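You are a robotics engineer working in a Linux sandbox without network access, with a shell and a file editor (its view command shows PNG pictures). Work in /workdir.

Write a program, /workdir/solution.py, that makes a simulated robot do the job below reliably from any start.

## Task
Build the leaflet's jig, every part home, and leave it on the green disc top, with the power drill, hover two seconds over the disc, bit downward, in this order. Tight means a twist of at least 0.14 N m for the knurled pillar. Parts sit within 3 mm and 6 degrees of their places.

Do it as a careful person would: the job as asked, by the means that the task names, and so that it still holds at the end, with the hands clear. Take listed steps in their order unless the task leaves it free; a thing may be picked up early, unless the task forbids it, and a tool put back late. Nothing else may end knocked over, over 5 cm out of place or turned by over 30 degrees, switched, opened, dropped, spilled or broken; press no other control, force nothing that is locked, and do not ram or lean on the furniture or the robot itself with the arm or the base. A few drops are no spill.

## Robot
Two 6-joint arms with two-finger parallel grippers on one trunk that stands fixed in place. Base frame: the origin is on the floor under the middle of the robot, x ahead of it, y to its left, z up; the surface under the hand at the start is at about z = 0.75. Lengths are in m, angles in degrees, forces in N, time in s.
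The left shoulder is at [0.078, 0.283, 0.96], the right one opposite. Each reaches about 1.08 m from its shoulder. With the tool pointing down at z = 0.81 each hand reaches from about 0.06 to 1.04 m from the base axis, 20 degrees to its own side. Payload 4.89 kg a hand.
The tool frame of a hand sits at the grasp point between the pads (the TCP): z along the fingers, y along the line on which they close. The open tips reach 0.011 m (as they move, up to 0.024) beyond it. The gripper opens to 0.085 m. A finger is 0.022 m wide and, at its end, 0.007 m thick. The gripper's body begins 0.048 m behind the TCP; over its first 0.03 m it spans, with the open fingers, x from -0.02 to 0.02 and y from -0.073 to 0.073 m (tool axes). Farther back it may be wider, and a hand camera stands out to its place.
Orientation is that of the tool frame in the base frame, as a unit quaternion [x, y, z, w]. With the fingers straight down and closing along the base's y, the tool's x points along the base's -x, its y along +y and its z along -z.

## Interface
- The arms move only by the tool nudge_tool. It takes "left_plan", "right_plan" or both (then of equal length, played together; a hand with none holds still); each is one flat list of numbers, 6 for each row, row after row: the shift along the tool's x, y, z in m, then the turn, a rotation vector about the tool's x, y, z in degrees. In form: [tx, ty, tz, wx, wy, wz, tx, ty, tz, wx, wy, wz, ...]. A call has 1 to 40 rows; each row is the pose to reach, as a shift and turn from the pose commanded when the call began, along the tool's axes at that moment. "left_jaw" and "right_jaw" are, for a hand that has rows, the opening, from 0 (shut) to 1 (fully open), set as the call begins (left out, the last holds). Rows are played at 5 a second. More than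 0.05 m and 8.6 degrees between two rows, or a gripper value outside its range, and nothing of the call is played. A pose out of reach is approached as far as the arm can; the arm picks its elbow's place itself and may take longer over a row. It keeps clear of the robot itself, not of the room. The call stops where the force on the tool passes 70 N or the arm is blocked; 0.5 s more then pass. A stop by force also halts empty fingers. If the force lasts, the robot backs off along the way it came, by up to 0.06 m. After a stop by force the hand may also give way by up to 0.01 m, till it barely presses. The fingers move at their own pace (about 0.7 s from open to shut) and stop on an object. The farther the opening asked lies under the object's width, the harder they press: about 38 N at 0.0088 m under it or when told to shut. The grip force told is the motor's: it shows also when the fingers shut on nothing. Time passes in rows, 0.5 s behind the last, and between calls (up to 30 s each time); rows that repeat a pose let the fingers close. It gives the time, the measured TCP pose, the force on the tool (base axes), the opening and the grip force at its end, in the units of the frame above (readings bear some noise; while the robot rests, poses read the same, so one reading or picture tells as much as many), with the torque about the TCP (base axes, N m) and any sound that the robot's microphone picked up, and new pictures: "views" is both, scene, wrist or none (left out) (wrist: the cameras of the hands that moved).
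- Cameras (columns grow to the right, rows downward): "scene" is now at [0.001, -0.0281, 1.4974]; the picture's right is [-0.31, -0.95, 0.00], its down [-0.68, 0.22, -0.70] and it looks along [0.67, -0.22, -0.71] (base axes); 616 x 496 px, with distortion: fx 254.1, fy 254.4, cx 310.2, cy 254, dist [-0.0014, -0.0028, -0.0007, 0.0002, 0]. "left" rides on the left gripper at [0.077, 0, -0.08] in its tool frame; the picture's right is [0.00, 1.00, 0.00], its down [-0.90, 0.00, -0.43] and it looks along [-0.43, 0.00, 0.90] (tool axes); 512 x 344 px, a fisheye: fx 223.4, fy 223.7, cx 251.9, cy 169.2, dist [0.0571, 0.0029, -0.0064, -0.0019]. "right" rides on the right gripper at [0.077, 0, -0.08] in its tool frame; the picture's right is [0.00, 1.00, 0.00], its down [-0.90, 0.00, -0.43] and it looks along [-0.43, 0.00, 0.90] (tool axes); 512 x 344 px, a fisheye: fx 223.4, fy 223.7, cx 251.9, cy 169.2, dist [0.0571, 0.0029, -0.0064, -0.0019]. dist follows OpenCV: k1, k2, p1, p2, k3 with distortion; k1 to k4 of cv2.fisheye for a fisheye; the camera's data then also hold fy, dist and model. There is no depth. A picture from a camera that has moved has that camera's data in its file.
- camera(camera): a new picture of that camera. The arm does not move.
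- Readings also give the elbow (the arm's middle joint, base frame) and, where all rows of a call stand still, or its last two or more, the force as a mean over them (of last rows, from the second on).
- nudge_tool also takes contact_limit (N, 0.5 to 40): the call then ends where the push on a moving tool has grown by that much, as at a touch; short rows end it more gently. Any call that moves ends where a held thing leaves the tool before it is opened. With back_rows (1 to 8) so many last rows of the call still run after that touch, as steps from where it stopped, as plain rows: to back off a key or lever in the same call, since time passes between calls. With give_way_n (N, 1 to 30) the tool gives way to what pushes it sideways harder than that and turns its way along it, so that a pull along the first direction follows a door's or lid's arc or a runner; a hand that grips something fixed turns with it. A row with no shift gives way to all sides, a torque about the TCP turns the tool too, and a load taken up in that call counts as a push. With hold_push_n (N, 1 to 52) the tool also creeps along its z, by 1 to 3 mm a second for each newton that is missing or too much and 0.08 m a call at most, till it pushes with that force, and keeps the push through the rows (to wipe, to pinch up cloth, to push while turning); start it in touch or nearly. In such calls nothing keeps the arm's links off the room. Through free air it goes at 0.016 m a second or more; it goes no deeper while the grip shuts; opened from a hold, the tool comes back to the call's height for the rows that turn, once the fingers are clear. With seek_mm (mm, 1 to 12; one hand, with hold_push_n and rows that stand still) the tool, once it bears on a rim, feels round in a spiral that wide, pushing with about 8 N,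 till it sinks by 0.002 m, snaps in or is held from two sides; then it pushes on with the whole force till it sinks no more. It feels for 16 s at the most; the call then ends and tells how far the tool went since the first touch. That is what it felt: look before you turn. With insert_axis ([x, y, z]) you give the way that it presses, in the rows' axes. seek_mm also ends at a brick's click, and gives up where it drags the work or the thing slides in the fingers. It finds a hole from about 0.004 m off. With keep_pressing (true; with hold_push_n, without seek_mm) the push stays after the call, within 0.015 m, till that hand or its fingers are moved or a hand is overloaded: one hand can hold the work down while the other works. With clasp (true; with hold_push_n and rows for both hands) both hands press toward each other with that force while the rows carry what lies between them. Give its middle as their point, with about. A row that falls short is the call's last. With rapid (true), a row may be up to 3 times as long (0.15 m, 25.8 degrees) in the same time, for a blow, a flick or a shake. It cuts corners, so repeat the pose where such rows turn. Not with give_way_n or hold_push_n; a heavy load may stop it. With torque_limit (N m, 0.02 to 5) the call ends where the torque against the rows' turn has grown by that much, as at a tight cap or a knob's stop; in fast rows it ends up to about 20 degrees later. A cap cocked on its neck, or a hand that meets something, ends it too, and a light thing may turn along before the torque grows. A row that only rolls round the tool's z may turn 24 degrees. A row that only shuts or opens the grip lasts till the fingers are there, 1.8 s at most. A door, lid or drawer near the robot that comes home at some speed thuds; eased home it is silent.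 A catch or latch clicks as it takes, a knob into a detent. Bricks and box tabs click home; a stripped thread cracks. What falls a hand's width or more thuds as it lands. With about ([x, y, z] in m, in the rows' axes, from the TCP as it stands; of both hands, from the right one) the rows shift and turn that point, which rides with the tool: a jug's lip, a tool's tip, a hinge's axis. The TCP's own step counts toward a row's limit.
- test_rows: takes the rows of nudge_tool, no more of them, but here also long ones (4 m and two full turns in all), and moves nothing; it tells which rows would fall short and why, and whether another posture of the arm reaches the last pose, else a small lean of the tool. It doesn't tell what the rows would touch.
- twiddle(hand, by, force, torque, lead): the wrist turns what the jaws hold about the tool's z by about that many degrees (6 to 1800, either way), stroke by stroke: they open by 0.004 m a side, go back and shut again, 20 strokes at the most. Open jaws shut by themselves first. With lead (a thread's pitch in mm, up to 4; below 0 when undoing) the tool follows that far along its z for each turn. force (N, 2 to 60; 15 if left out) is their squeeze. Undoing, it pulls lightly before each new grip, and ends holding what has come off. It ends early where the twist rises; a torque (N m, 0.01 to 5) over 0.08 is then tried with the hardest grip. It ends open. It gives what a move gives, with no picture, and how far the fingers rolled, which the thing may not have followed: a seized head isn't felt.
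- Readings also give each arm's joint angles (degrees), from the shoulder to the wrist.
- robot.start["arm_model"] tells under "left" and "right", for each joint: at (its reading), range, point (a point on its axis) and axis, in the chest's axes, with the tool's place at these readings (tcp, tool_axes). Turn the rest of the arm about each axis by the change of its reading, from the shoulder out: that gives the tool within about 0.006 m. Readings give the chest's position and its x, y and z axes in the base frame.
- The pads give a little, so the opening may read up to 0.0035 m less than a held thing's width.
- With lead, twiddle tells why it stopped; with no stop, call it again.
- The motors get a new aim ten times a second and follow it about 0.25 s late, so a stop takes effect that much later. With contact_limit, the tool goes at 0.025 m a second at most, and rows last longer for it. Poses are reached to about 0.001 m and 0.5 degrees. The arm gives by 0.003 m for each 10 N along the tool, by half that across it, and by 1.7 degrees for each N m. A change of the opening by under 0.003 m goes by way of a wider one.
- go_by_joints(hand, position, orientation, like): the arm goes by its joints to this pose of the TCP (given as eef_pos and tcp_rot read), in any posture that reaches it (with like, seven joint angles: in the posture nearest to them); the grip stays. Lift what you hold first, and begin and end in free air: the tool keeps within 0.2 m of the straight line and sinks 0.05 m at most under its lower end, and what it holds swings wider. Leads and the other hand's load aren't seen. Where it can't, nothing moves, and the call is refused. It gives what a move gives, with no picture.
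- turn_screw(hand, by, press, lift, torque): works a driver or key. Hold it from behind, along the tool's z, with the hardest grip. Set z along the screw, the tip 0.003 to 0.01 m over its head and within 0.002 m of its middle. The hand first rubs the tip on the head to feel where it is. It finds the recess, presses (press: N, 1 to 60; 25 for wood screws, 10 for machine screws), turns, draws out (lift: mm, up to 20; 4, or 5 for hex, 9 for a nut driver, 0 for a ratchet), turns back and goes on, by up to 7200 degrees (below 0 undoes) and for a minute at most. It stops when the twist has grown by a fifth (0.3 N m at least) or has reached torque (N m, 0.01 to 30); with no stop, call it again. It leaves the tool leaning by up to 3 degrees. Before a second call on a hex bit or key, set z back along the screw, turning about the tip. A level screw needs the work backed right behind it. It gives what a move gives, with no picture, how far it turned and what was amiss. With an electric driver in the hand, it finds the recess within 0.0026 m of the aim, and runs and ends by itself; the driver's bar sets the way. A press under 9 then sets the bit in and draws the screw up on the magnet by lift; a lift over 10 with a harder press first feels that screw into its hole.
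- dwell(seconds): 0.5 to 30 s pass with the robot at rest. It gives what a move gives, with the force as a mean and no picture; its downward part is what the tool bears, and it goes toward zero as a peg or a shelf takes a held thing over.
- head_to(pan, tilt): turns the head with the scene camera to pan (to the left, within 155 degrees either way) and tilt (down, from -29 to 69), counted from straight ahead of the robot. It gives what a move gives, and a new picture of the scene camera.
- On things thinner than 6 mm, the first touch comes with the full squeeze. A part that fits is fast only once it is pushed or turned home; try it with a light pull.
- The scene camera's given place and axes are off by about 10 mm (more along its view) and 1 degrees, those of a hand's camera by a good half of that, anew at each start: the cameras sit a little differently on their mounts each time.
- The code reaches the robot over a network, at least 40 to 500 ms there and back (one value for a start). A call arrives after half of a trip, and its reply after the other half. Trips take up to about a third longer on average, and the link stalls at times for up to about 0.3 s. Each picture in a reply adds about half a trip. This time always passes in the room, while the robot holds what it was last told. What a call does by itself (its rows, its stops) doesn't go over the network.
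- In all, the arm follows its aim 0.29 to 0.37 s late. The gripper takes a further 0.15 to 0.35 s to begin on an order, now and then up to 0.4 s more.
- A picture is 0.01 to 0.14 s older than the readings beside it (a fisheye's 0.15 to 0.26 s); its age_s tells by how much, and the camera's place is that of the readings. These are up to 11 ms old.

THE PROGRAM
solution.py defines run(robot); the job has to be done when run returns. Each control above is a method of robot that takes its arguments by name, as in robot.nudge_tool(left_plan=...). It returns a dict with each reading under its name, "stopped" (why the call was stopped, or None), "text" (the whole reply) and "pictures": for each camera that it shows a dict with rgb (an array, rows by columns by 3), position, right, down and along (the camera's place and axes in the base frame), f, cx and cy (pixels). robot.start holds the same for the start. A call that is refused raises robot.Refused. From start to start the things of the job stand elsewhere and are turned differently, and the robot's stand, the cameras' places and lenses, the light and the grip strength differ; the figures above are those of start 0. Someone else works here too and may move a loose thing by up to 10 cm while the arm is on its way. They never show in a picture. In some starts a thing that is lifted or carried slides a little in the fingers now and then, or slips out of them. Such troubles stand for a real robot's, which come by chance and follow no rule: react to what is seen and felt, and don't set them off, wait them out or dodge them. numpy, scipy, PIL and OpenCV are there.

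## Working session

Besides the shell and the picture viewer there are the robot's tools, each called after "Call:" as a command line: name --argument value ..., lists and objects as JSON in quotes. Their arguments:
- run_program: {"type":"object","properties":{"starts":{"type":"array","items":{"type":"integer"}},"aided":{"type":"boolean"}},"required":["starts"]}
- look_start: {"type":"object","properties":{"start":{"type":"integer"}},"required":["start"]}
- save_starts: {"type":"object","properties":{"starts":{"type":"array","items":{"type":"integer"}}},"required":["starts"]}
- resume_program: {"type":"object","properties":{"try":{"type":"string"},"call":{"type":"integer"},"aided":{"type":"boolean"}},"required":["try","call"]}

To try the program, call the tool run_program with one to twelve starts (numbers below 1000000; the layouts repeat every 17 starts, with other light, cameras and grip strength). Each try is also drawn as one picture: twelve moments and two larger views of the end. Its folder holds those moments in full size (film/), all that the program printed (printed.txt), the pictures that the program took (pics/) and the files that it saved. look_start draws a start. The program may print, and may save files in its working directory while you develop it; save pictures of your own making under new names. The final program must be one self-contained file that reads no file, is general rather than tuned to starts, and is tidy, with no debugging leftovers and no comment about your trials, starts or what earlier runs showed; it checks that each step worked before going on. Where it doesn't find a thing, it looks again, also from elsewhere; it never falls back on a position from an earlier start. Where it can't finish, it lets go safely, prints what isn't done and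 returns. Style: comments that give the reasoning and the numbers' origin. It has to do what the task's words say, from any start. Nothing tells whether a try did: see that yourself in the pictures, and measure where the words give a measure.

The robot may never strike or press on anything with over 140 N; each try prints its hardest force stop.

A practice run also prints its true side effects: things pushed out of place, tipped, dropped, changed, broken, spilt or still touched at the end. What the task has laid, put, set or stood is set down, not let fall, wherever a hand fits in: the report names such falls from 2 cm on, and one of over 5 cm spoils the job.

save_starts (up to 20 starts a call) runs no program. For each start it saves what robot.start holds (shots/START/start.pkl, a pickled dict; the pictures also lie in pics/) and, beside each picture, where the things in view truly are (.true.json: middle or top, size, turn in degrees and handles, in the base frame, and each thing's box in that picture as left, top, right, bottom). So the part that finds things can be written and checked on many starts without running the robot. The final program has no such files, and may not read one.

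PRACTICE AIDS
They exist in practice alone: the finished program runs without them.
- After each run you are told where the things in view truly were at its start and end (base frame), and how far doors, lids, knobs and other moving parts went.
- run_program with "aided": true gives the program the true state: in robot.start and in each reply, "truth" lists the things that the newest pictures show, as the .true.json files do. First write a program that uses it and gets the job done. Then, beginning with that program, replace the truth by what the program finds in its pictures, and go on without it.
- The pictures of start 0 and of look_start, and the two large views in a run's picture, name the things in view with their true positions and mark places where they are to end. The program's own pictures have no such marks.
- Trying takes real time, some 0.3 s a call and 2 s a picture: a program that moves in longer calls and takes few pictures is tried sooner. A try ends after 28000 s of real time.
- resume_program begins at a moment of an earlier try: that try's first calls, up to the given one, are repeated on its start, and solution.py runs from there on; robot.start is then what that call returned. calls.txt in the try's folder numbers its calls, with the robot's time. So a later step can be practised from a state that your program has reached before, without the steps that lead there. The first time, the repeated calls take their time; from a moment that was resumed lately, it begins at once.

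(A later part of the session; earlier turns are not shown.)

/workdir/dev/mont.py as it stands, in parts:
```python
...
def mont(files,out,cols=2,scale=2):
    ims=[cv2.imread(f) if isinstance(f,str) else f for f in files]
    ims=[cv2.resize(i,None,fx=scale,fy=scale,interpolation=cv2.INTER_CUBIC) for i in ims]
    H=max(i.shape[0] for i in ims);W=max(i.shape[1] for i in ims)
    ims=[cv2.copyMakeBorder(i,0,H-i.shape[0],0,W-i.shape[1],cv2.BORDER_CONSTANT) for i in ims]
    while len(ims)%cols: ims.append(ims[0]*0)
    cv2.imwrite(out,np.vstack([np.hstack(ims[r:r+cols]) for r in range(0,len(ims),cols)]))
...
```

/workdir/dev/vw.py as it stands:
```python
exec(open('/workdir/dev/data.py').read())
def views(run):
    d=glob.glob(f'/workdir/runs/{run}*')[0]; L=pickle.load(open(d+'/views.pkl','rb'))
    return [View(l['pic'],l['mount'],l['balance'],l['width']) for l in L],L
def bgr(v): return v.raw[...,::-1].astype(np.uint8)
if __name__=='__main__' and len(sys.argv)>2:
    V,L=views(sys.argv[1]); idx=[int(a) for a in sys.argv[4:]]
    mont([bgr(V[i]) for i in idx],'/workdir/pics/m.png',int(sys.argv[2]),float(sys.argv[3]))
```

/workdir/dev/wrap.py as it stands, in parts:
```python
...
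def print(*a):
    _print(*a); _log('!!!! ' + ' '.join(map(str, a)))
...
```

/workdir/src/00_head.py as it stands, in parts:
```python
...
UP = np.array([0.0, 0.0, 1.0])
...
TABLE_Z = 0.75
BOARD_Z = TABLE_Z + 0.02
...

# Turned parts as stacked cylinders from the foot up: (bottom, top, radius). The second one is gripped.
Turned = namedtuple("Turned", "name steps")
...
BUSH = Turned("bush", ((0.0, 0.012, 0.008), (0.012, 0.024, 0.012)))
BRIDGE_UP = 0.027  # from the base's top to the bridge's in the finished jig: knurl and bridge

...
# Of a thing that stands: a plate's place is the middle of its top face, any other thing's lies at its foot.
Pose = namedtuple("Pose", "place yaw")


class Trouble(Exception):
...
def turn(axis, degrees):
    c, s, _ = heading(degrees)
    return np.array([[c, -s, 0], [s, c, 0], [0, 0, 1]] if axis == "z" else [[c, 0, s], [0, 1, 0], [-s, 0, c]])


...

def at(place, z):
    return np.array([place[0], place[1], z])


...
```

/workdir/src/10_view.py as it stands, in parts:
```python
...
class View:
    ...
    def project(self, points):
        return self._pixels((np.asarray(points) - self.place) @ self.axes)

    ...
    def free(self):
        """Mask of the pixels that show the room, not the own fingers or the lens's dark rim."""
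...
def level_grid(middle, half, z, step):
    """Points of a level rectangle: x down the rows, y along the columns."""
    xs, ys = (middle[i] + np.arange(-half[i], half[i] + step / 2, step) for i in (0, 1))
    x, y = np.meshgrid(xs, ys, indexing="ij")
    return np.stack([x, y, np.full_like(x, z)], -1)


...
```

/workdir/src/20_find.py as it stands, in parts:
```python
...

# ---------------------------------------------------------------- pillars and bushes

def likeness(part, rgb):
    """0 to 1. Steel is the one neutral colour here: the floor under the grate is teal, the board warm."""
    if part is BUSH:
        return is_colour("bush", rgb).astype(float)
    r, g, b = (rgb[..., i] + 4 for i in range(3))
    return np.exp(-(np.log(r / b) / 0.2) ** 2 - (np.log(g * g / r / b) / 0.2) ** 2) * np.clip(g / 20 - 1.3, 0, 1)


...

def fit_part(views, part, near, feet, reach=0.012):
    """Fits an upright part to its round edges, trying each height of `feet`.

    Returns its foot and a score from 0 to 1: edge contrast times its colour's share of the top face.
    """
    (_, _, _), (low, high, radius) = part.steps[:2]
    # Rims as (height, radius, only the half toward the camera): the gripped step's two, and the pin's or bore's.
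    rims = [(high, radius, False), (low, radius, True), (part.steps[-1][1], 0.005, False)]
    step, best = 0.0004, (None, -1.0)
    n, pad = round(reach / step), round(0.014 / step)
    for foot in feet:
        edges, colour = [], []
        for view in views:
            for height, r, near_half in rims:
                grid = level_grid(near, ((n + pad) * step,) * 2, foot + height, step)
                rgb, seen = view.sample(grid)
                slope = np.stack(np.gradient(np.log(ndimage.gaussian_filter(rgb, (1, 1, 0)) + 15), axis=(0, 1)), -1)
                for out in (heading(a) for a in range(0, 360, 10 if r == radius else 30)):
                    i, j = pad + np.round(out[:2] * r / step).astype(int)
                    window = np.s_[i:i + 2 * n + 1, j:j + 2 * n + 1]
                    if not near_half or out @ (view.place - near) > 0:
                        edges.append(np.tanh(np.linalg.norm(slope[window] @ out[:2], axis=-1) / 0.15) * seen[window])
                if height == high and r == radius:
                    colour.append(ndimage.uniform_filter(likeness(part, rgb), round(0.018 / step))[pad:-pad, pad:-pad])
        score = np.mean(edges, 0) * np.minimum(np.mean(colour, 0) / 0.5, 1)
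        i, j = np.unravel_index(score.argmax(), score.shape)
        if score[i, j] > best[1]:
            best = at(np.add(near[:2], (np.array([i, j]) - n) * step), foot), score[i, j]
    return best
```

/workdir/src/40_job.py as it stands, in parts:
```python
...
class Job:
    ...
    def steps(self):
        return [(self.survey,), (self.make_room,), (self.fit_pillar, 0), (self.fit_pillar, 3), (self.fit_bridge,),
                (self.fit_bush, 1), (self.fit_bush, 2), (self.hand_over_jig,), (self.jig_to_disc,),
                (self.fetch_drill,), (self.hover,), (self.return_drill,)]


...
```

View /workdir/pics/m.png

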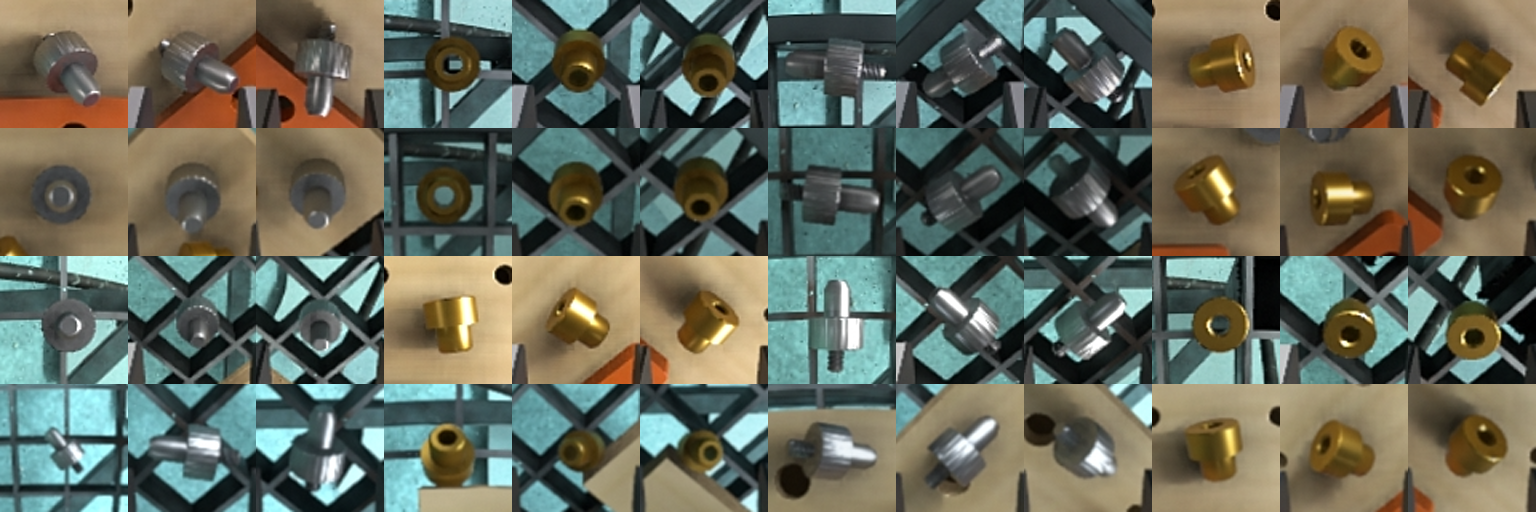

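```bash
cd /workdir && python3 - <<'EOF'
s=open('src/20_find.py').read()
a=s.index('def fit_part(')
s=s[:a]+'''def pierced(part, axis, points, toward, ways):
    """Whether a line from each point (counted from the part's middle) runs through the part."""
    spots = points[:, None] + ways[:, None] * toward
    along = spots @ axis
    off = (spots ** 2).sum(-1) - along ** 2
    return np.any([(abs(along + part.middle - (low + high) / 2) < (high - low) / 2) & (off < (0.97 * radius) ** 2)
                   for low, high, radius in part.steps], (0, 2))


def part_edges(part, axis, toward):
    """Points and tangents of the rims and flanks that show from a direction."""
    side = unit(np.cross(axis, toward) + 1e-6)
    front = np.cross(side, axis)
    rows = []
    for low, high, radius in part.steps:
        angles = np.linspace(0, 2 * np.pi, round(radius * 2400), endpoint=False)[:, None]
        out, round_ = np.cos(angles) * side + np.sin(angles) * front, np.cos(angles) * front - np.sin(angles) * side
        rows += [np.hstack([axis * (h - part.middle) + radius * out, round_]) for h in (low, high)]
        heights = np.arange(low + 0.001, high, 0.002 / max(axis @ np.cross(toward, side), 0.05))
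        rows += [[*(axis * (h - part.middle) + r * side), *axis] for h in heights for r in (-radius, radius)]
    rows = np.vstack(rows)
    rows = rows[~pierced(part, axis, rows[:, :3], toward, np.arange(0.001, 0.03, 0.002))]
    return rows[:, :3], rows[:, 3:]


class PartSight:
    """Scores a pose of a part in one picture: contrast along its edges, times its colour within over that round it."""

    def __init__(self, view, part):
        self.view, self.part = view, part
        rgb = view.raw * view.balance
        seen = view.free().astype(np.float32)
        slopes = np.gradient(np.log(ndimage.gaussian_filter(rgb, (0.6, 0.6, 0)) + 15), axis=(1, 0))
        self.slopes = [(slope * seen[..., None]).astype(np.float32) for slope in slopes]
        self.colour = np.dstack([likeness(part, rgb) * seen, seen]).astype(np.float32)

    def scores(self, lie, shifts):
        view, (middle, axis) = self.view, lie
        toward = unit(view.place - middle)
        moves = view.project(middle + shifts) - view.project(middle)

        def read(image, pixels):
            return cv2.remap(image, (pixels[:, None] + moves).astype(np.float32), None, cv2.INTER_LINEAR)

        points, tangents = part_edges(self.part, axis, toward)
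        pixels = view.project(middle + points)
        along = view.project(middle + points + 1e-4 * tangents) - pixels
        along = (along / np.linalg.norm(along, axis=1, keepdims=True)).astype(np.float32)[..., None, None]
        slope = read(self.slopes[0], pixels) * along[:, 1] - read(self.slopes[1], pixels) * along[:, 0]
        edges = np.tanh(np.sqrt(np.einsum("ijk,ijk->ij", slope, slope)) / 0.25).mean(0)
        side = unit(np.cross(axis, toward) + 1e-6)
        screen = SCREEN @ np.array([side, np.cross(side, toward)])
        covered = pierced(self.part, axis, screen, toward, np.arange(-0.02, 0.021, 0.002))
        colour = read(self.colour, view.project(middle + screen))
        inside, outside = colour[covered].mean(0), colour[~covered].mean(0)
        return edges * np.maximum(inside[:, 0] / (inside[:, 1] + 0.05) - outside[:, 0] / (outside[:, 1] + 0.05), 0)


def lowest(part, axis):
    """How far the part reaches under its middle."""
    return max(radius * np.hypot(axis[0], axis[1]) - (h - part.middle) * axis[2]
               for low, high, radius in part.steps for h in (low, high))


def fit_part(views, part, near, floors, reach=0.015):
    """Fits a part that stands or lies any way up on one of the heights `floors`. Returns its lie and each view's score."""
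    sights = [PartSight(view, part) for view in views]

    def best(lies, shifts):
        found = []
        for lie in lies:
            scores = np.mean([sight.scores(lie, shifts) for sight in sights], 0)
            found.append((scores.max(), Lie(lie.middle + shifts[scores.argmax()], lie.axis)))
        return sorted(found, key=lambda pair: -pair[0])

    def refined(lie):
        for swing, step in ((0.2, 0.0012), (0.1, 0.0008), (0.1, 0.0006), (0.05, 0.0004)):
            side = unit(np.cross(lie.axis, UP) + 1e-6)
            axes = [unit(lie.axis + swing * (a * side + b * np.cross(side, lie.axis))) for a in (0, -1, 1) for b in (0, -1, 1)]
            score, lie = best([Lie(lie.middle, axis) for axis in axes], np.array(list(itertools.product(range(-2, 3), repeat=3))) * step)[0]
        return score, lie

    axes = [UP, -UP] + [turn("z", yaw) @ turn("y", tilt) @ UP for tilt in part.tilts for yaw in range(0, 360, 24)]
    lies = [Lie(at(near, floor + lowest(part, axis)), axis) for floor in floors for axis in axes]
    lies.append(Lie(at(near, BOARD_Z + part.middle - part.steps[0][1]), UP))  # in a hole of the board
    rough = best(lies, level_grid((0, 0), (reach, reach), 0, 0.0015).reshape(-1, 3))
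    _, lie = max((refined(lie) for _, lie in rough[:4]), key=lambda pair: pair[0])
    return lie, [sight.scores(lie, np.zeros((1, 3)))[0] for sight in sights]
'''
s=s.replace('''# ---------------------------------------------------------------- pillars and bushes
''','''# ---------------------------------------------------------------- pillars and bushes

SCREEN = np.array([p for p in itertools.product(np.arange(-0.0275, 0.028, 0.0025), repeat=2) if np.hypot(*p) < 0.028])

''')
open('src/20_find.py','w').write(s)
s=open('src/00_head.py').read()
a=s.index('# Turned parts as'); b=s.index('BRIDGE_UP =')
s=s[:a]+'''# Turned parts as stacked cylinders from the foot up: (bottom, top, radius). The second one is gripped, and the
# part's middle is that one's. tilts: from upright, at which it can lie on two of its rims or lean on something.
Turned = namedtuple("Turned", "name steps middle tilts")
PILLAR = Turned("pillar", ((0.0, 0.011, 0.004), (0.011, 0.026, 0.0125), (0.026, 0.042, 0.006)), 0.0185, (25, 52, 90, 116, 148))
BUSH = Turned("bush", ((0.0, 0.012, 0.008), (0.012, 0.024, 0.012)), 0.018, (35, 71, 90, 120, 150))
'''+s[b:]
s=s.replace('''Pose = namedtuple("Pose", "place yaw")
''','''Pose = namedtuple("Pose", "place yaw")
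Lie = namedtuple("Lie", "middle axis")  # of a turned part; the axis points from its foot to its top
''')
s=s.replace('''def at(place, z):''','''def unit(v):
    return v / np.linalg.norm(v)


def at(place, z):''')
open('src/00_head.py','w').write(s)
EOF
cat > dev/p8.py <<'EOF'
exec(open('/workdir/dev/vw.py').read().split("if __name__")[0])
from multiprocessing import Pool
cv2.setNumThreads(1)
cases=[]
for s in (8,9,10,11):
    V,L=views(f'016_start{s}'); k=len(L)-12
    for j in range(4):
        tr=[t for t in L[k+3*j]['truth'] if t['name'] in('knurled pillar','drill bush')]
        v=V[k+3*j]; t=min(tr,key=lambda t:np.linalg.norm(v.project(t['centre'])-[252,70]))
        cases.append((V[k+3*j:k+3*j+3],PILLAR if 'pillar' in t['name'] else BUSH,t))
def f(i):
    vs,part,t=cases[i]; t0=time.time(); vs=[vs[j] for j in USE]
    lie,sc=fit_part(vs,part,np.array(t['centre'])+(.005,-.006,0),(TABLE_Z,BOARD_Z))
    c=lie.middle+lie.axis*(part.steps[-1][1]/2-part.middle)
    ims=[]
    for v in vs:
        p=v.project(lie.middle).astype(int); im=cv2.resize(cv2.copyMakeBorder(bgr(v),50,50,50,50,0)[p[1]+14:p[1]+86,p[0]+14:p[0]+86],None,fx=3,fy=3,interpolation=cv2.INTER_CUBIC)
        for q in v.project(lie.middle+part_edges(part,lie.axis,unit(v.place-lie.middle))[0]): cv2.circle(im,tuple(((q-p+36.5)*3).astype(int).tolist()),1,(0,0,255),-1)
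        ims.append(im)
    return f"{part.name:6} true {t['tilt']:3} fit {np.degrees(np.arccos(lie.axis[2])):4.0f} err {np.round((c-t['centre'])*1000,1)} {np.round(sc,2)} {time.time()-t0:.1f}s",ims
USE=eval(sys.argv[1]) if len(sys.argv)>1 else (0,1,2)
R=Pool(os.cpu_count()).map(f,range(len(cases)))
print('\n'.join(r[0] for r in R)); mont([i for r in R for i in r[1]],'/workdir/pics/m.png',9 if len(USE)==3 else 8,0.75)
EOF
nproc; python3 dev/p8.py
```

```text
2
pillar true  51 fit   53 err [ 0.4  0.9 -0.4] [0.19 0.26 0.32] 12.7s
bush   true 180 fit  173 err [-0.7  1.9  2.6] [0.53 0.53 0.41] 11.6s
pillar true  90 fit   93 err [ 1.1  2.2 -0.4] [0.42 0.33 0.31] 12.9s
bush   true  71 fit   69 err [-0.1  1.6 -0.2] [0.53 0.52 0.65] 11.8s
pillar true   0 fit    5 err [ 0.9 -1.7 -0.2] [0.38 0.24 0.23] 11.3s
bush   true 180 fit  171 err [ 0.5 -1.9  1.5] [0.49 0.57 0.49] 7.9s
pillar true  90 fit   90 err [ 1.6 -2.4 -0.9] [0.34 0.26 0.34] 11.9s
bush   true  71 fit   68 err [ 0.3 -1.8  0.4] [0.43 0.49 0.48] 9.5s
pillar true   0 fit  178 err [ 1.9  1.2 -4.6] [0.51 0.36 0.22] 12.6s
bush   true  90 fit   87 err [1.2 1.3 0.7] [0.45 0.5  0.45] 11.6s
pillar true  90 fit   87 err [1.7 1.1 1. ] [0.26 0.38 0.24] 12.4s
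bush   true   0 fit    7 err [2.  1.2 0.8] [0.62 0.54 0.54] 11.5s
pillar true  90 fit   90 err [1.1 0.  0.5] [0.29 0.32 0.24] 11.7s
bush   true 149 fit  155 err [ 1.  -0.7  1.8] [0.55 0.46 0.48] 9.2s
pillar true 116 fit  115 err [ 1.2 -1.4 -0.2] [0.25 0.39 0.24] 11.6s
bush   true  71 fit   68 err [ 0.8 -1.   1.2] [0.45 0.51 0.46] 8.0s
```

View /workdir/pics/m.png

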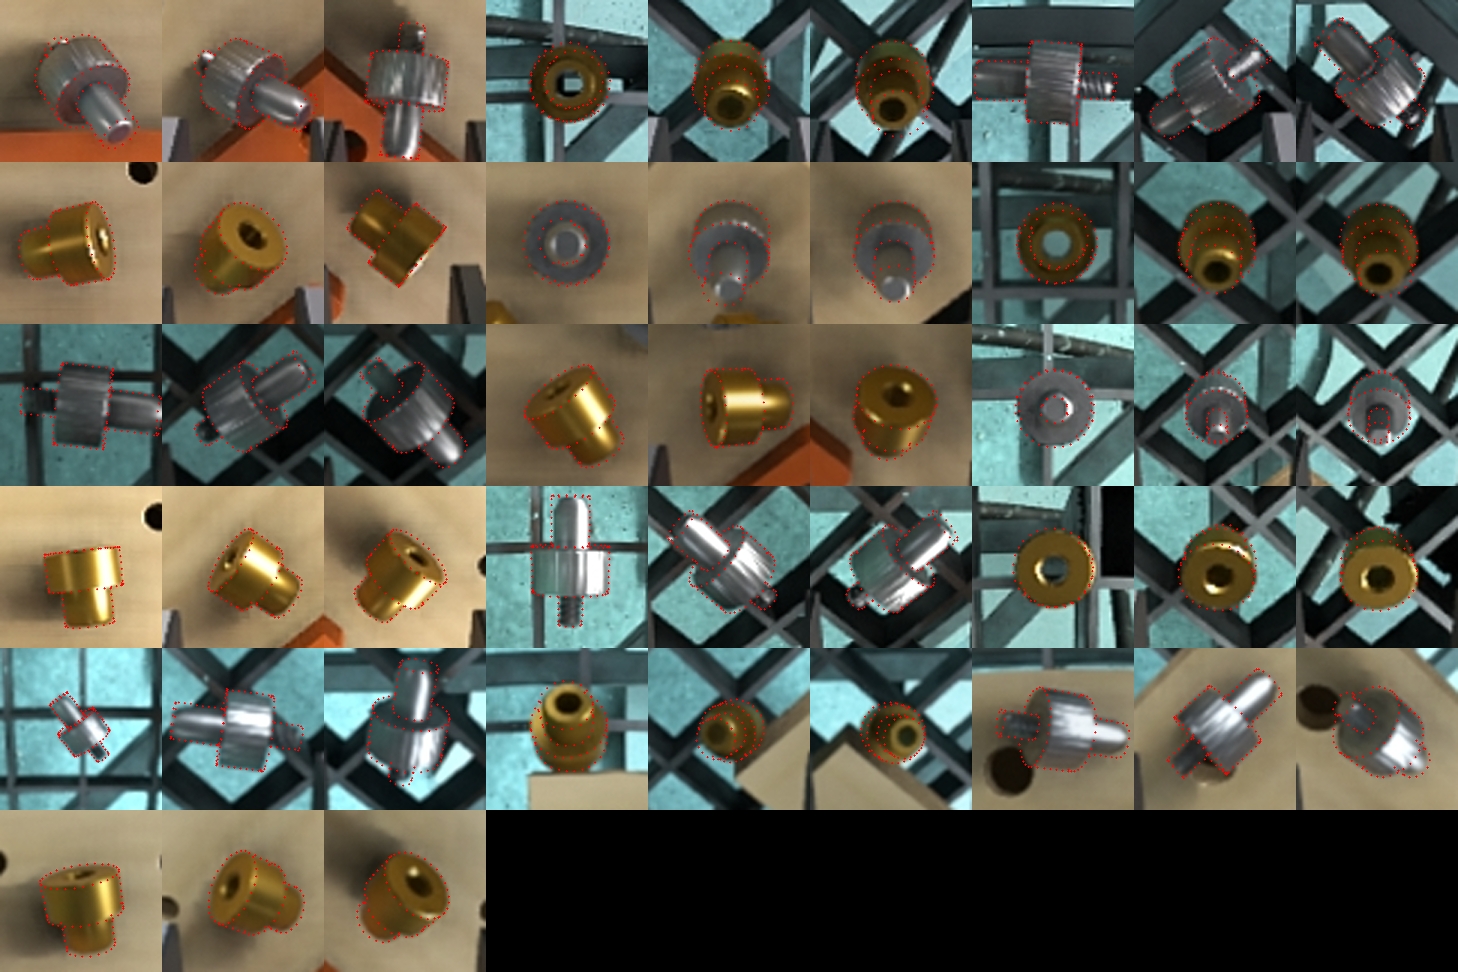

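```bash
cd /workdir && python3 - <<'EOF'
def sub(path, a, b):
    s=open(path).read()
    assert a in s, (path, a)
    open(path,'w').write(s.replace(a,b,1))
F='src/20_find.py'
s=open(F).read()
a=s.index('def fit_part(')
s=s[:a]+'''def resting(part, near, floors):
    """The ways in which a part may stand or lie on one of the heights `floors`."""
    axes = [turn("z", yaw) @ turn("y", tilt) @ UP for tilt in part.tilts for yaw in range(0, 360, 24 if tilt % 180 else 360)]
    lies = [Lie(at(near, floor + lowest(part, axis)), axis) for floor in floors for axis in axes]
    return lies + [Lie(at(near, BOARD_Z + part.middle - part.steps[0][1]), UP)] * (BOARD_Z in floors)  # in its hole


def fit_part(views, part, lies, reach):
    """Fits a part, beginning with each of `lies` shifted by up to `reach`. Returns its lie and each view's score."""
    sights = [PartSight(view, part) for view in views]
    cube = np.array(list(itertools.product(range(-2, 3), repeat=3)))

    def ranked(lies, shifts):
        found = []
        for lie in lies:
            scores = np.mean([sight.scores(lie, shifts) for sight in sights], 0)
            found.append((scores.max(), Lie(lie.middle + shifts[scores.argmax()], lie.axis)))
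        return sorted(found, key=lambda pair: -pair[0])

    def refined(lie):
        standing = abs(lie.axis[2]) > 0.999
        for swing, step in ((0.2, 0.001), (0.1, 0.0007), (0.1, 0.0005), (0.05, 0.0003)):
            side = unit(np.cross(lie.axis, UP) + 1e-6)
            swings = [(0, 0)] if standing else itertools.product((-swing, 0, swing), repeat=2)
            axes = [unit(lie.axis + a * side + b * np.cross(side, lie.axis)) for a, b in swings]
            score, lie = ranked([Lie(lie.middle, axis) for axis in axes], cube * step)[0]
        return score * (1.1 if standing else 1), lie  # two more unknowns fit any picture a little better

    rough = [lie for _, lie in ranked(lies, level_grid((0, 0), (reach, reach), 0, 0.0015).reshape(-1, 3))]
    _, lie = max(map(refined, rough[:3] + [lie for lie in rough[3:] if lie.axis[2] > 0.999]), key=lambda pair: pair[0])
    return lie, [sight.scores(lie, np.zeros((1, 3)))[0] for sight in sights]
'''
open(F,'w').write(s)
sub('src/00_head.py','(25, 52, 90, 116, 148))','(0, 52, 90, 116))')
sub('src/00_head.py','(35, 71, 90, 120, 150))','(0, 40, 71, 90, 120, 150, 180))')
sub('src/00_head.py','(0.026, 0.042, 0.006))','(0.026, 0.042, 0.0056))')
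sub('src/00_head.py','((0.0, 0.012, 0.008),','((0.0, 0.012, 0.0076),')
sub('dev/p8.py',"fit_part(vs,part,np.array(t['centre'])+(.005,-.006,0),(TABLE_Z,BOARD_Z))","fit_part(vs,part,resting(part,np.array(t['centre'])+OFF,(TABLE_Z,BOARD_Z)),.015)")
sub('dev/p8.py',"R=Pool","OFF=eval(sys.argv[2]) if len(sys.argv)>2 else (.005,-.006,0)\nR=Pool")
EOF
export OMP_NUM_THREADS=1 OPENBLAS_NUM_THREADS=1; python3 dev/p8.py "(0,1)"; echo false; python3 dev/p8.py "(0,1,2)" "(-.035,-.035,0)" | grep pillar | cut -c1-90
```

```text
pillar true  51 fit   53 err [ 0.3  0.8 -0.3] [0.2  0.26] 5.6s
bush   true 180 fit  180 err [-0.5  1.5  1. ] [0.52 0.52] 6.5s
pillar true  90 fit   93 err [ 1.1  2.2 -0.9] [0.43 0.33] 5.6s
bush   true  71 fit   69 err [-0.2  1.5 -0.2] [0.57 0.56] 6.5s
pillar true   0 fit    0 err [ 0.5 -1.7  0.8] [0.4  0.24] 2.8s
bush   true 180 fit  180 err [ 0.5 -1.8  0.2] [0.48 0.53] 4.9s
pillar true  90 fit   87 err [ 1.3 -2.  -1. ] [0.36 0.27] 4.8s
bush   true  71 fit   70 err [ 0.1 -1.7  1.4] [0.46 0.52] 6.5s
pillar true   0 fit    0 err [ 2.3  0.8 -0.7] [0.41 0.36] 4.6s
bush   true  90 fit   87 err [1.2 1.1 0.9] [0.48 0.52] 5.4s
pillar true  90 fit   87 err [ 1.9  1.2 -1. ] [0.29 0.41] 4.8s
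bush   true   0 fit    0 err [1.3 1.  2.4] [0.59 0.52] 4.9s
pillar true  90 fit   90 err [ 1.3 -0.3  0.3] [0.3  0.33] 4.2s
bush   true 149 fit  152 err [ 1.  -1.  -0.1] [0.54 0.52] 5.0s
pillar true 116 fit  113 err [ 1.  -1.   0.1] [0.25 0.4 ] 5.9s
bush   true  71 fit   71 err [ 0.7 -0.7  1.5] [0.51 0.57] 4.4s
false
pillar true  51 fit   87 err [-13.2 -13.2  -1.6] [0.02 0.04 0.03] 6.3s
pillar true  90 fit   87 err [-16.4 -13.8  19. ] [0.01 0.05 0.12] 6.3s
pillar true   0 fit   81 err [-48.5 -35.9 -17. ] [0.07 0.05 0.04] 6.6s
pillar true  90 fit  101 err [-13.6 -13.5  19.8] [0.04 0.03 0.15] 6.7s
pillar true   0 fit   95 err [-20.7 -42.4 -12.7] [0.13 0.05 0.03] 5.7s
pillar true  90 fit   90 err [-47.  -46.2  -4.9] [0.03 0.11 0.01] 6.9s
pillar true  90 fit   87 err [-13.7 -13.1   3.6] [0.05 0.07 0.06] 6.7s
pillar true 116 fit   90 err [-35.9 -49.2 -25.5] [0.06 0.06 0.06] 7.8s
```

```bash
cd /workdir && wc -l src/*.py dev/wrap.py && cat build.sh && cat src/00_head.py src/10_view.py
```

```text
  123 src/00_head.py
  214 src/10_view.py
  199 src/20_find.py
  245 src/30_hand.py
   86 src/35_drill.py
   65 src/36_jig.py
  468 src/40_job.py
   80 dev/wrap.py
 1480 total
#!/bin/bash
# usage: build.sh [dev]
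cd /workdir; cat src/*.py > solution.py; [ "$1" = dev ] && cat dev/wrap.py >> solution.py; [ -n "$2" ] && cat $2 >> solution.py
python3 -c "import ast;ast.parse(open('/workdir/solution.py').read())"; python3 -m pyflakes solution.py 2>/dev/null; wc -l solution.py
"""Builds the leaflet's drill jig, leaves it on the green disc and hovers the drill over the disc.

The leaflet reads "screw tight, click bushes in": (1) the blue base, (2) two knurled pillars into its
outer holes, (3) the orange bridge over their pins, (4) two brass bushes into the bridge.

The left hand builds the jig on the board, the right hand serves the disc, which lies beyond the left
arm's reach. The jig and the drill pass from one hand to the other by being set down between them.
All places come from the pictures of this run. Sizes of the things and of the gripper were measured in
calibrated hand-camera pictures. Lengths are in m, angles in degrees, forces in N.
"""
import itertools
from collections import namedtuple

import cv2
import numpy as np
from scipy import ndimage
from scipy.spatial.transform import Rotation

UP = np.array([0.0, 0.0, 1.0])
DOWN = np.array([[-1.0, 0, 0], [0, 1, 0], [0, 0, -1]])  # fingers down, camera on the robot's side

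# Heights: the table is at 0.75 by the robot's description; every set-down still feels for its support.
TABLE_Z = 0.75
BOARD_Z = TABLE_Z + 0.02
BOARD_SIZE = (0.26, 0.24)
DISC_Z = TABLE_Z + 0.247
DISC_TOP_RADIUS, DISC_RADIUS = 0.262, 0.336

# holes: (place along the plate, radius). channel: the colour channel in which the plate is bright.
Plate = namedtuple("Plate", "name length width thick holes channel")
BASE = Plate("base", 0.176, 0.054, 0.014, ((-0.062, 0.0042), (-0.022, 0.0069), (0.022, 0.0069), (0.062, 0.0042)), 2)
BRIDGE = Plate("bridge", 0.160, 0.040, 0.012, ((-0.062, 0.0064), (-0.022, 0.0081), (0.022, 0.0081), (0.062, 0.0064)), 0)

# Turned parts as stacked cylinders from the foot up: (bottom, top, radius). The second one is gripped, and the
# part's middle is that one's. tilts: from upright, at which it can lie on two of its rims or lean on something.
Turned = namedtuple("Turned", "name steps middle tilts")
PILLAR = Turned("pillar", ((0.0, 0.011, 0.004), (0.011, 0.026, 0.0125), (0.026, 0.042, 0.0056)), 0.0185, (0, 52, 90, 116))
BUSH = Turned("bush", ((0.0, 0.012, 0.0076), (0.012, 0.024, 0.012)), 0.018, (0, 40, 71, 90, 120, 150, 180))
BRIDGE_UP = 0.027  # from the base's top to the bridge's in the finished jig: knurl and bridge

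# The drill in its own axes: x along the bit from the handle's middle, z up from its foot.
DRILL_MARKS = ((0.017, 0.0, 0.2317), (0.078, 0.0, 0.0357))  # orange: speed switch, battery release
DRILL_TIP = np.array([0.22, 0.0, 0.198])
DRILL_HEAD = np.array([0.02, 0.0, 0.198])  # on the bit's axis, over the centre of mass
DRILL_HANDLE = np.array([-0.004, 0.0, 0.1])  # a finger here stays 0.01 under the trigger
HEAD_WIDTH, HANDLE_DEPTH = 0.06, 0.05

# Shapes to keep clear of, as rounded boxes in the thing's own axes: (middle, half sizes, rounding).
DRILL_SHAPE = (((0.018, 0, 0.026), (0.049, 0.028, 0.016), 0.01), ((0, 0, 0.11), (0.012, 0, 0.06), 0.02),
               ((0, 0, 0.198), (0.06, 0, 0), 0.034), ((0.1, 0, 0.198), (0.03, 0, 0), 0.026),
               ((0.18, 0, 0.198), (0.04, 0, 0), 0.005))
BOARD_SHAPE = (((0, 0, -0.01), (BOARD_SIZE[1] / 2, BOARD_SIZE[0] / 2, 0.01), 0),)
PART_SHAPE = (((0, 0, 0.02), (0, 0, 0.012), 0.0125),)
PLATE_SHAPE = {p: (((0, 0, -p.thick / 2), (p.length / 2, p.width / 2, p.thick / 2), 0),) for p in (BASE, BRIDGE)}
JIG_SHAPE = PLATE_SHAPE[BASE] + (((0, 0, 0.02), (0.08, 0.02, 0.02), 0),)

# The gripper. Shut on these parts its tips reach 0.024 beyond the TCP.
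OPENING = 0.085
TIPS = 0.024
CAMERA_AT = np.array([0.077, 0.0, -0.08])
CAMERA_ALONG = np.array([-0.43, 0.0, 0.903])

# Of a thing that stands: a plate's place is the middle of its top face, any other thing's lies at its foot.
Pose = namedtuple("Pose", "place yaw")
Lie = namedtuple("Lie", "middle axis")  # of a turned part; the axis points from its foot to its top


class Trouble(Exception):
    """A step did not work."""


def turn(axis, degrees):
    c, s, _ = heading(degrees)
    return np.array([[c, -s, 0], [s, c, 0], [0, 0, 1]] if axis == "z" else [[c, 0, s], [0, 1, 0], [-s, 0, c]])


def heading(degrees):
    return np.array([np.cos(np.radians(degrees)), np.sin(np.radians(degrees)), 0.0])


def bearing(v):
    return float(np.degrees(np.arctan2(v[1], v[0])))


def wrap(degrees, period=360.0):
    return (degrees + period / 2) % period - period / 2


def unit(v):
    return v / np.linalg.norm(v)


def at(place, z):
    return np.array([place[0], place[1], z])


def apart(a, b):
    """Level distance."""
    return float(np.hypot(a[0] - b[0], a[1] - b[1]))


def tool(yaw=0.0, lean=0.0):
    """Tool axes: fingers down, leant by `lean` toward the heading `yaw`, the camera on the side behind."""
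    return turn("z", yaw) @ turn("y", -lean) @ DOWN


def within(pose, point):
    """A point given in a thing's own axes."""
    return pose.place + turn("z", pose.yaw) @ point


def raised(goal, height):
    return goal[0] + UP * height, goal[1]


def backed(goal, distance):
    """The tool pose drawn back along the fingers."""
    return goal[0] - goal[1][:, 2] * distance, goal[1]


def finger_reach(width):
    """How far the tips reach beyond the TCP: they move on an arc."""
    return TIPS + 0.001 - 0.014 * (width / OPENING) ** 2
# ---------------------------------------------------------------- pictures

class View:
    """A picture with its camera.

    `mount` corrects the told camera pose (a shift and a turn in its own axes), `balance` its colour cast.
    """

    def __init__(self, picture, mount=np.zeros(6), balance=np.ones(3), width=OPENING):
        self.raw, self.balance, self.width = picture["rgb"].astype(np.float32), balance, width
        u, _, v = np.linalg.svd(np.array([picture["right"], picture["down"], picture["along"]], float).T)
        self.told = np.array(picture["position"], float), u @ v
        self.focal = np.array([picture["f"], picture.get("fy", picture["f"])])
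        self.middle = np.array([picture["cx"], picture["cy"]])
        self.fisheye = picture.get("model") == "fisheye"
        self.dist = picture["dist"]
        self._free = None
        self.correct(mount)

    def correct(self, mount):
        place, axes = self.told
        self.place = place + axes @ mount[:3]
        self.axes = axes @ Rotation.from_rotvec(mount[3:6]).as_matrix()
        return self

    def _bend(self, angle):
        k, a2 = self.dist, angle * angle
        return 1 + a2 * (k[0] + a2 * (k[1] + a2 * (k[2] + a2 * k[3])))

    def _pixels(self, local):
        off = np.hypot(local[..., 0], local[..., 1]) + 1e-12
        if self.fisheye:
            angle = np.minimum(np.arctan2(off, local[..., 2]), 1.6)
            scale = angle * self._bend(angle) / off
        else:  # the scene camera's distortion is about a pixel, and it serves only for the first rough look
            scale = 1 / np.maximum(local[..., 2], 1e-3)
        return local[..., :2] * scale[..., None] * self.focal + self.middle

    def project(self, points):
        return self._pixels((np.asarray(points) - self.place) @ self.axes)

    def ray(self, pixel):
        xy = (np.asarray(pixel, float) - self.middle) / self.focal
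        off = np.linalg.norm(xy) + 1e-12
        angle = np.arctan(off)
        if self.fisheye:
            for _ in range(8):
                angle = off / self._bend(angle)
        return self.axes @ np.append(xy / off * np.sin(angle), np.cos(angle))

    def free(self):
        """Mask of the pixels that show the room, not the own fingers or the lens's dark rim."""
        if self._free is None:
            mask = np.ones(self.raw.shape[:2], np.uint8)
            if self.fisheye:
                mask[:] = 0
                cv2.circle(mask, tuple(int(v) for v in self.middle), int(1.12 * self.focal[0]), 1, -1)
                tip, half = finger_reach(self.width) + 0.001, self.width / 2
                boxes = [((-0.02, 0.02), (-0.075, 0.075), (-0.09, -0.046))]
                for side in (-1, 1):
                    boxes.append(((-0.012, 0.012), (side * (half - 0.001), side * (half + 0.015)), (-0.03, tip)))
                    boxes.append(((-0.02, 0.02), (side * (half - 0.004), side * (half + 0.034)), (-0.06, tip - 0.036)))
                axes = np.array([[0, 1, 0], np.cross(CAMERA_ALONG, [0, 1, 0]), CAMERA_ALONG]).T
                shift = (self.place - self.told[0]) @ self.told[1]
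                for box in boxes:
                    corners = self._pixels((np.array(list(itertools.product(*box))) - CAMERA_AT) @ axes - shift)
                    cv2.fillConvexPoly(mask, cv2.convexHull(corners.astype(np.int32)), 0)
            self._free = mask
        return self._free

    def sample(self, points=None, pixels=None):
        """Colours at an array (rows, columns) of points or pixels, and whether each is in sight."""
        pixels = (self.project(points) if pixels is None else pixels).astype(np.float32)
        colour = cv2.remap(self.raw, pixels[..., 0], pixels[..., 1], cv2.INTER_LINEAR) * self.balance
        return colour, cv2.remap(self.free(), pixels[..., 0], pixels[..., 1], cv2.INTER_NEAREST) > 0


def level_grid(middle, half, z, step):
    """Points of a level rectangle: x down the rows, y along the columns."""
    xs, ys = (middle[i] + np.arange(-half[i], half[i] + step / 2, step) for i in (0, 1))
    x, y = np.meshgrid(xs, ys, indexing="ij")
    return np.stack([x, y, np.full_like(x, z)], -1)


def is_colour(name, rgb):
    """Ratios of the channels, so that brightness drops out; the limits leave room for a colour cast."""
    r, g, b = (rgb[..., i].astype(np.float32) + 4 for i in range(3))
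    if name == "base":
        return (b > 1.3 * g) & (b > 1.7 * r) & (b > 45)
    if name == "bridge":  # the drill's switches have this orange too
        return (r > 1.5 * g) & (r > 2.1 * b) & (r > 60)
    if name == "bush":
        return (g > 1.9 * b) & (r > 1.9 * b) & (r < 1.55 * g) & (r > 0.85 * g) & (g > 30)
    return (r > 1.1 * b) & (r < 1.5 * g) & (g > 1.08 * b) & (g < 1.9 * b) & (r > 60)  # the board's wood


def rectangles(views, colour, grid, speck=1):
    """Patches of a colour as rectangles in the grid's plane: (middle, yaw of the long side, length, width).

    What is thinner than `speck` steps of the grid is left out.
    """
    mask = np.any([is_colour(colour, rgb) & seen for rgb, seen in (v.sample(grid) for v in views)], 0).astype(np.uint8)
    mask = cv2.morphologyEx(mask, cv2.MORPH_OPEN, np.ones((speck, speck), np.uint8))
    step = grid[1, 0, 0] - grid[0, 0, 0]
    found = []
    for outline in cv2.findContours(mask, cv2.RETR_EXTERNAL, cv2.CHAIN_APPROX_SIMPLE)[0]:
        corners = cv2.boxPoints(cv2.minAreaRect(outline))[:, ::-1] * step + grid[0, 0, :2]
        short, long = sorted((corners[1] - corners[0], corners[2] - corners[1]), key=np.linalg.norm)
        found.append((at(corners.mean(0), grid[0, 0, 2]), bearing(long),
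                      np.linalg.norm(long) + step, np.linalg.norm(short) + step))
    return found


# ---------------------------------------------------------------- the two plates

def spot_plate(view, plate, top, near=(0.7, 0.1), half=(0.4, 0.55)):
    """The patch whose size fits the plate best, or None. Its side faces widen it by up to its thickness."""
    best, least = None, 1.0
    for middle, yaw, length, width in rectangles([view], plate.name, level_grid(near, half, top - plate.thick / 3, 0.002)):
        miss = max(abs(length - plate.length - 0.004) / 0.03, abs(width - plate.width - 0.006) / 0.022)
        if miss < least:
            best, least = Pose(at(middle, top), yaw), miss
    return best


def plate_outline(plate):
    """Points on the top face's edges and holes, their normals out of the material, and which lie on holes."""
    rows = []
    for side in (-1, 1):  # the last 0.01 of each side is rounded
        rows += [(u, side * plate.width / 2, 0, side, 0) for u in np.linspace(-1, 1, 31) * (plate.length / 2 - 0.01)]
        rows += [(side * plate.length / 2, v, side, 0, 0) for v in np.linspace(-1, 1, 13) * (plate.width / 2 - 0.009)]
    for u, radius in plate.holes:
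        rows += [(u + radius * c, radius * s, -c, -s, 1) for c, s, _ in map(heading, range(0, 360, 20))]
    rows = np.array(rows)
    flat = np.zeros((len(rows), 1))
    return np.hstack([rows[:, :2], flat]), np.hstack([rows[:, 2:4], flat]), rows[:, 4] > 0


def plate_edges(view, plate, pose, reach):
    """Seeks the outline up to `reach` pixels from where it should be.

    Returns the found points in the plate's frame, their pixels, their pixel normals, and which lie on holes.
    """
    local, normals, on_hole = plate_outline(plate)
    axes = turn("z", pose.yaw)
    normals = normals @ axes.T
    # Where a side face shows, the plate's colour ends at that face's lower edge.
    facing = ((view.place - pose.place - local @ axes.T) * normals).sum(1) > 0
    local[facing & ~on_hole, 2] = -plate.thick
    points = local @ axes.T + pose.place
    pixels = view.project(points)
    across = (view.project(points + 1e-4 * np.cross(UP, normals)) - pixels) @ np.array([[0, -1], [1, 0]])
    across *= np.sign(((view.project(points + 1e-4 * normals) - pixels) * across).sum(1))[:, None]
    across /= np.linalg.norm(across, axis=1, keepdims=True) + 1e-12
    steps = np.arange(-reach - 2, reach + 2.01, 0.25)
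    rgb, seen = view.sample(pixels=pixels[:, None] + across[:, None] * steps[:, None])
    # A hole is dark in the plate's bright channel; the board is brighter than the plate in the other two.
    own = rgb[..., plate.channel]
    signal = np.where(on_hole[:, None], -own, (rgb.sum(-1) - own) / 2)
    slope = ndimage.gaussian_filter1d(signal, 2.5, axis=1, order=1) * 4
    rows = np.arange(len(local))
    peak = slope[:, 8:-8].argmax(1) + 8
    before, top, after = (slope[rows, peak + i] for i in (-1, 0, 1))
    offset = steps[peak] + 0.125 * (before - after) / np.minimum(before - 2 * top + after, -1e-6)
    good = (top > 5) & (abs(offset) < reach - 0.3) & seen.all(1) & is_colour(plate.name, rgb[rows, peak - 8])
    return local[good], (pixels + across * offset[:, None])[good], across[good], on_hole[good]


def fit_plates(views, poses, mount=None, known=False):
    """Fits the plates' poses ({plate: pose}) to their edges in all views, and with `mount` the camera's too.

    Heights stay as given, and with `known` the whole poses do. Returns the poses, the mount and the share of
    the outlines that was found within half a pixel.
    """
    plates, count = list(poses), 3 * len(poses)
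    start = np.concatenate([np.append(poses[p].place[:2], poses[p].yaw) for p in plates] + [[0.0]]
                           + ([] if mount is None else [mount]))
    # The unknown after the poses: blur and glare let the bright board grow into the plates by part of a pixel.
    doubt = np.array(([1e-5, 1e-5, 1e-3] if known else [0.02, 0.02, 20]) * len(plates) + [0.3]
                     + [0.003] * (len(start) - count - 1))
    x = start.copy()

    def pose_of(x, i):
        return Pose(at(x[3 * i:], poses[plates[i]].place[2]), x[3 * i + 2])

    def misses(x):
        if mount is not None:
            for view in views:
                view.correct(x[count + 1:])
        out = []
        for view, i, (local, pixels, across, on_hole) in edges:
            place, yaw = pose_of(x, i)
            out.append(((view.project(local @ turn("z", yaw).T + place) - pixels) * across).sum(1) + x[count] * ~on_hole)
        return np.concatenate(out)

    for reach in (6, 3, 2) if mount is None else (8, 5, 3, 2):
        edges = [(view, i, plate_edges(view, p, pose_of(x, i), reach)) for view in views for i, p in enumerate(plates)]
        for _ in range(4):  # Gauss-Newton; Cauchy weights drop the edges that belong to something else
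            now = misses(x)
            weight = 1 / np.hypot(1, now / max(0.3, reach / 5))
            jacobian = np.stack([(misses(x + d) - now) / 1e-6 for d in np.eye(len(x)) * 1e-6], 1)
            x = x - np.linalg.lstsq(np.vstack([jacobian * weight[:, None], np.diag(1 / doubt)]),
                                    np.append(now * weight, (x - start) / doubt), rcond=None)[0]
    share = (abs(misses(x)) < 0.5).sum() / (len(edges) * len(plate_outline(BASE)[0]))
    return {p: pose_of(x, i) for i, p in enumerate(plates)}, x[count + 1:], share


def match_plate(view, plate, guess):
    """The plate's pose in a picture, where it was thought to be or elsewhere, or None."""
    starts = [guess, spot_plate(view, plate, guess.place[2], guess.place, (0.25, 0.25))]
    fits = [fit_plates([view], {plate: start}) for start in starts if start is not None]
    poses, _, share = max(fits, key=lambda fit: fit[2])
    place, yaw = poses[plate]
    return Pose(place, guess.yaw + wrap(yaw - guess.yaw, 180)) if share > 0.25 else None
```

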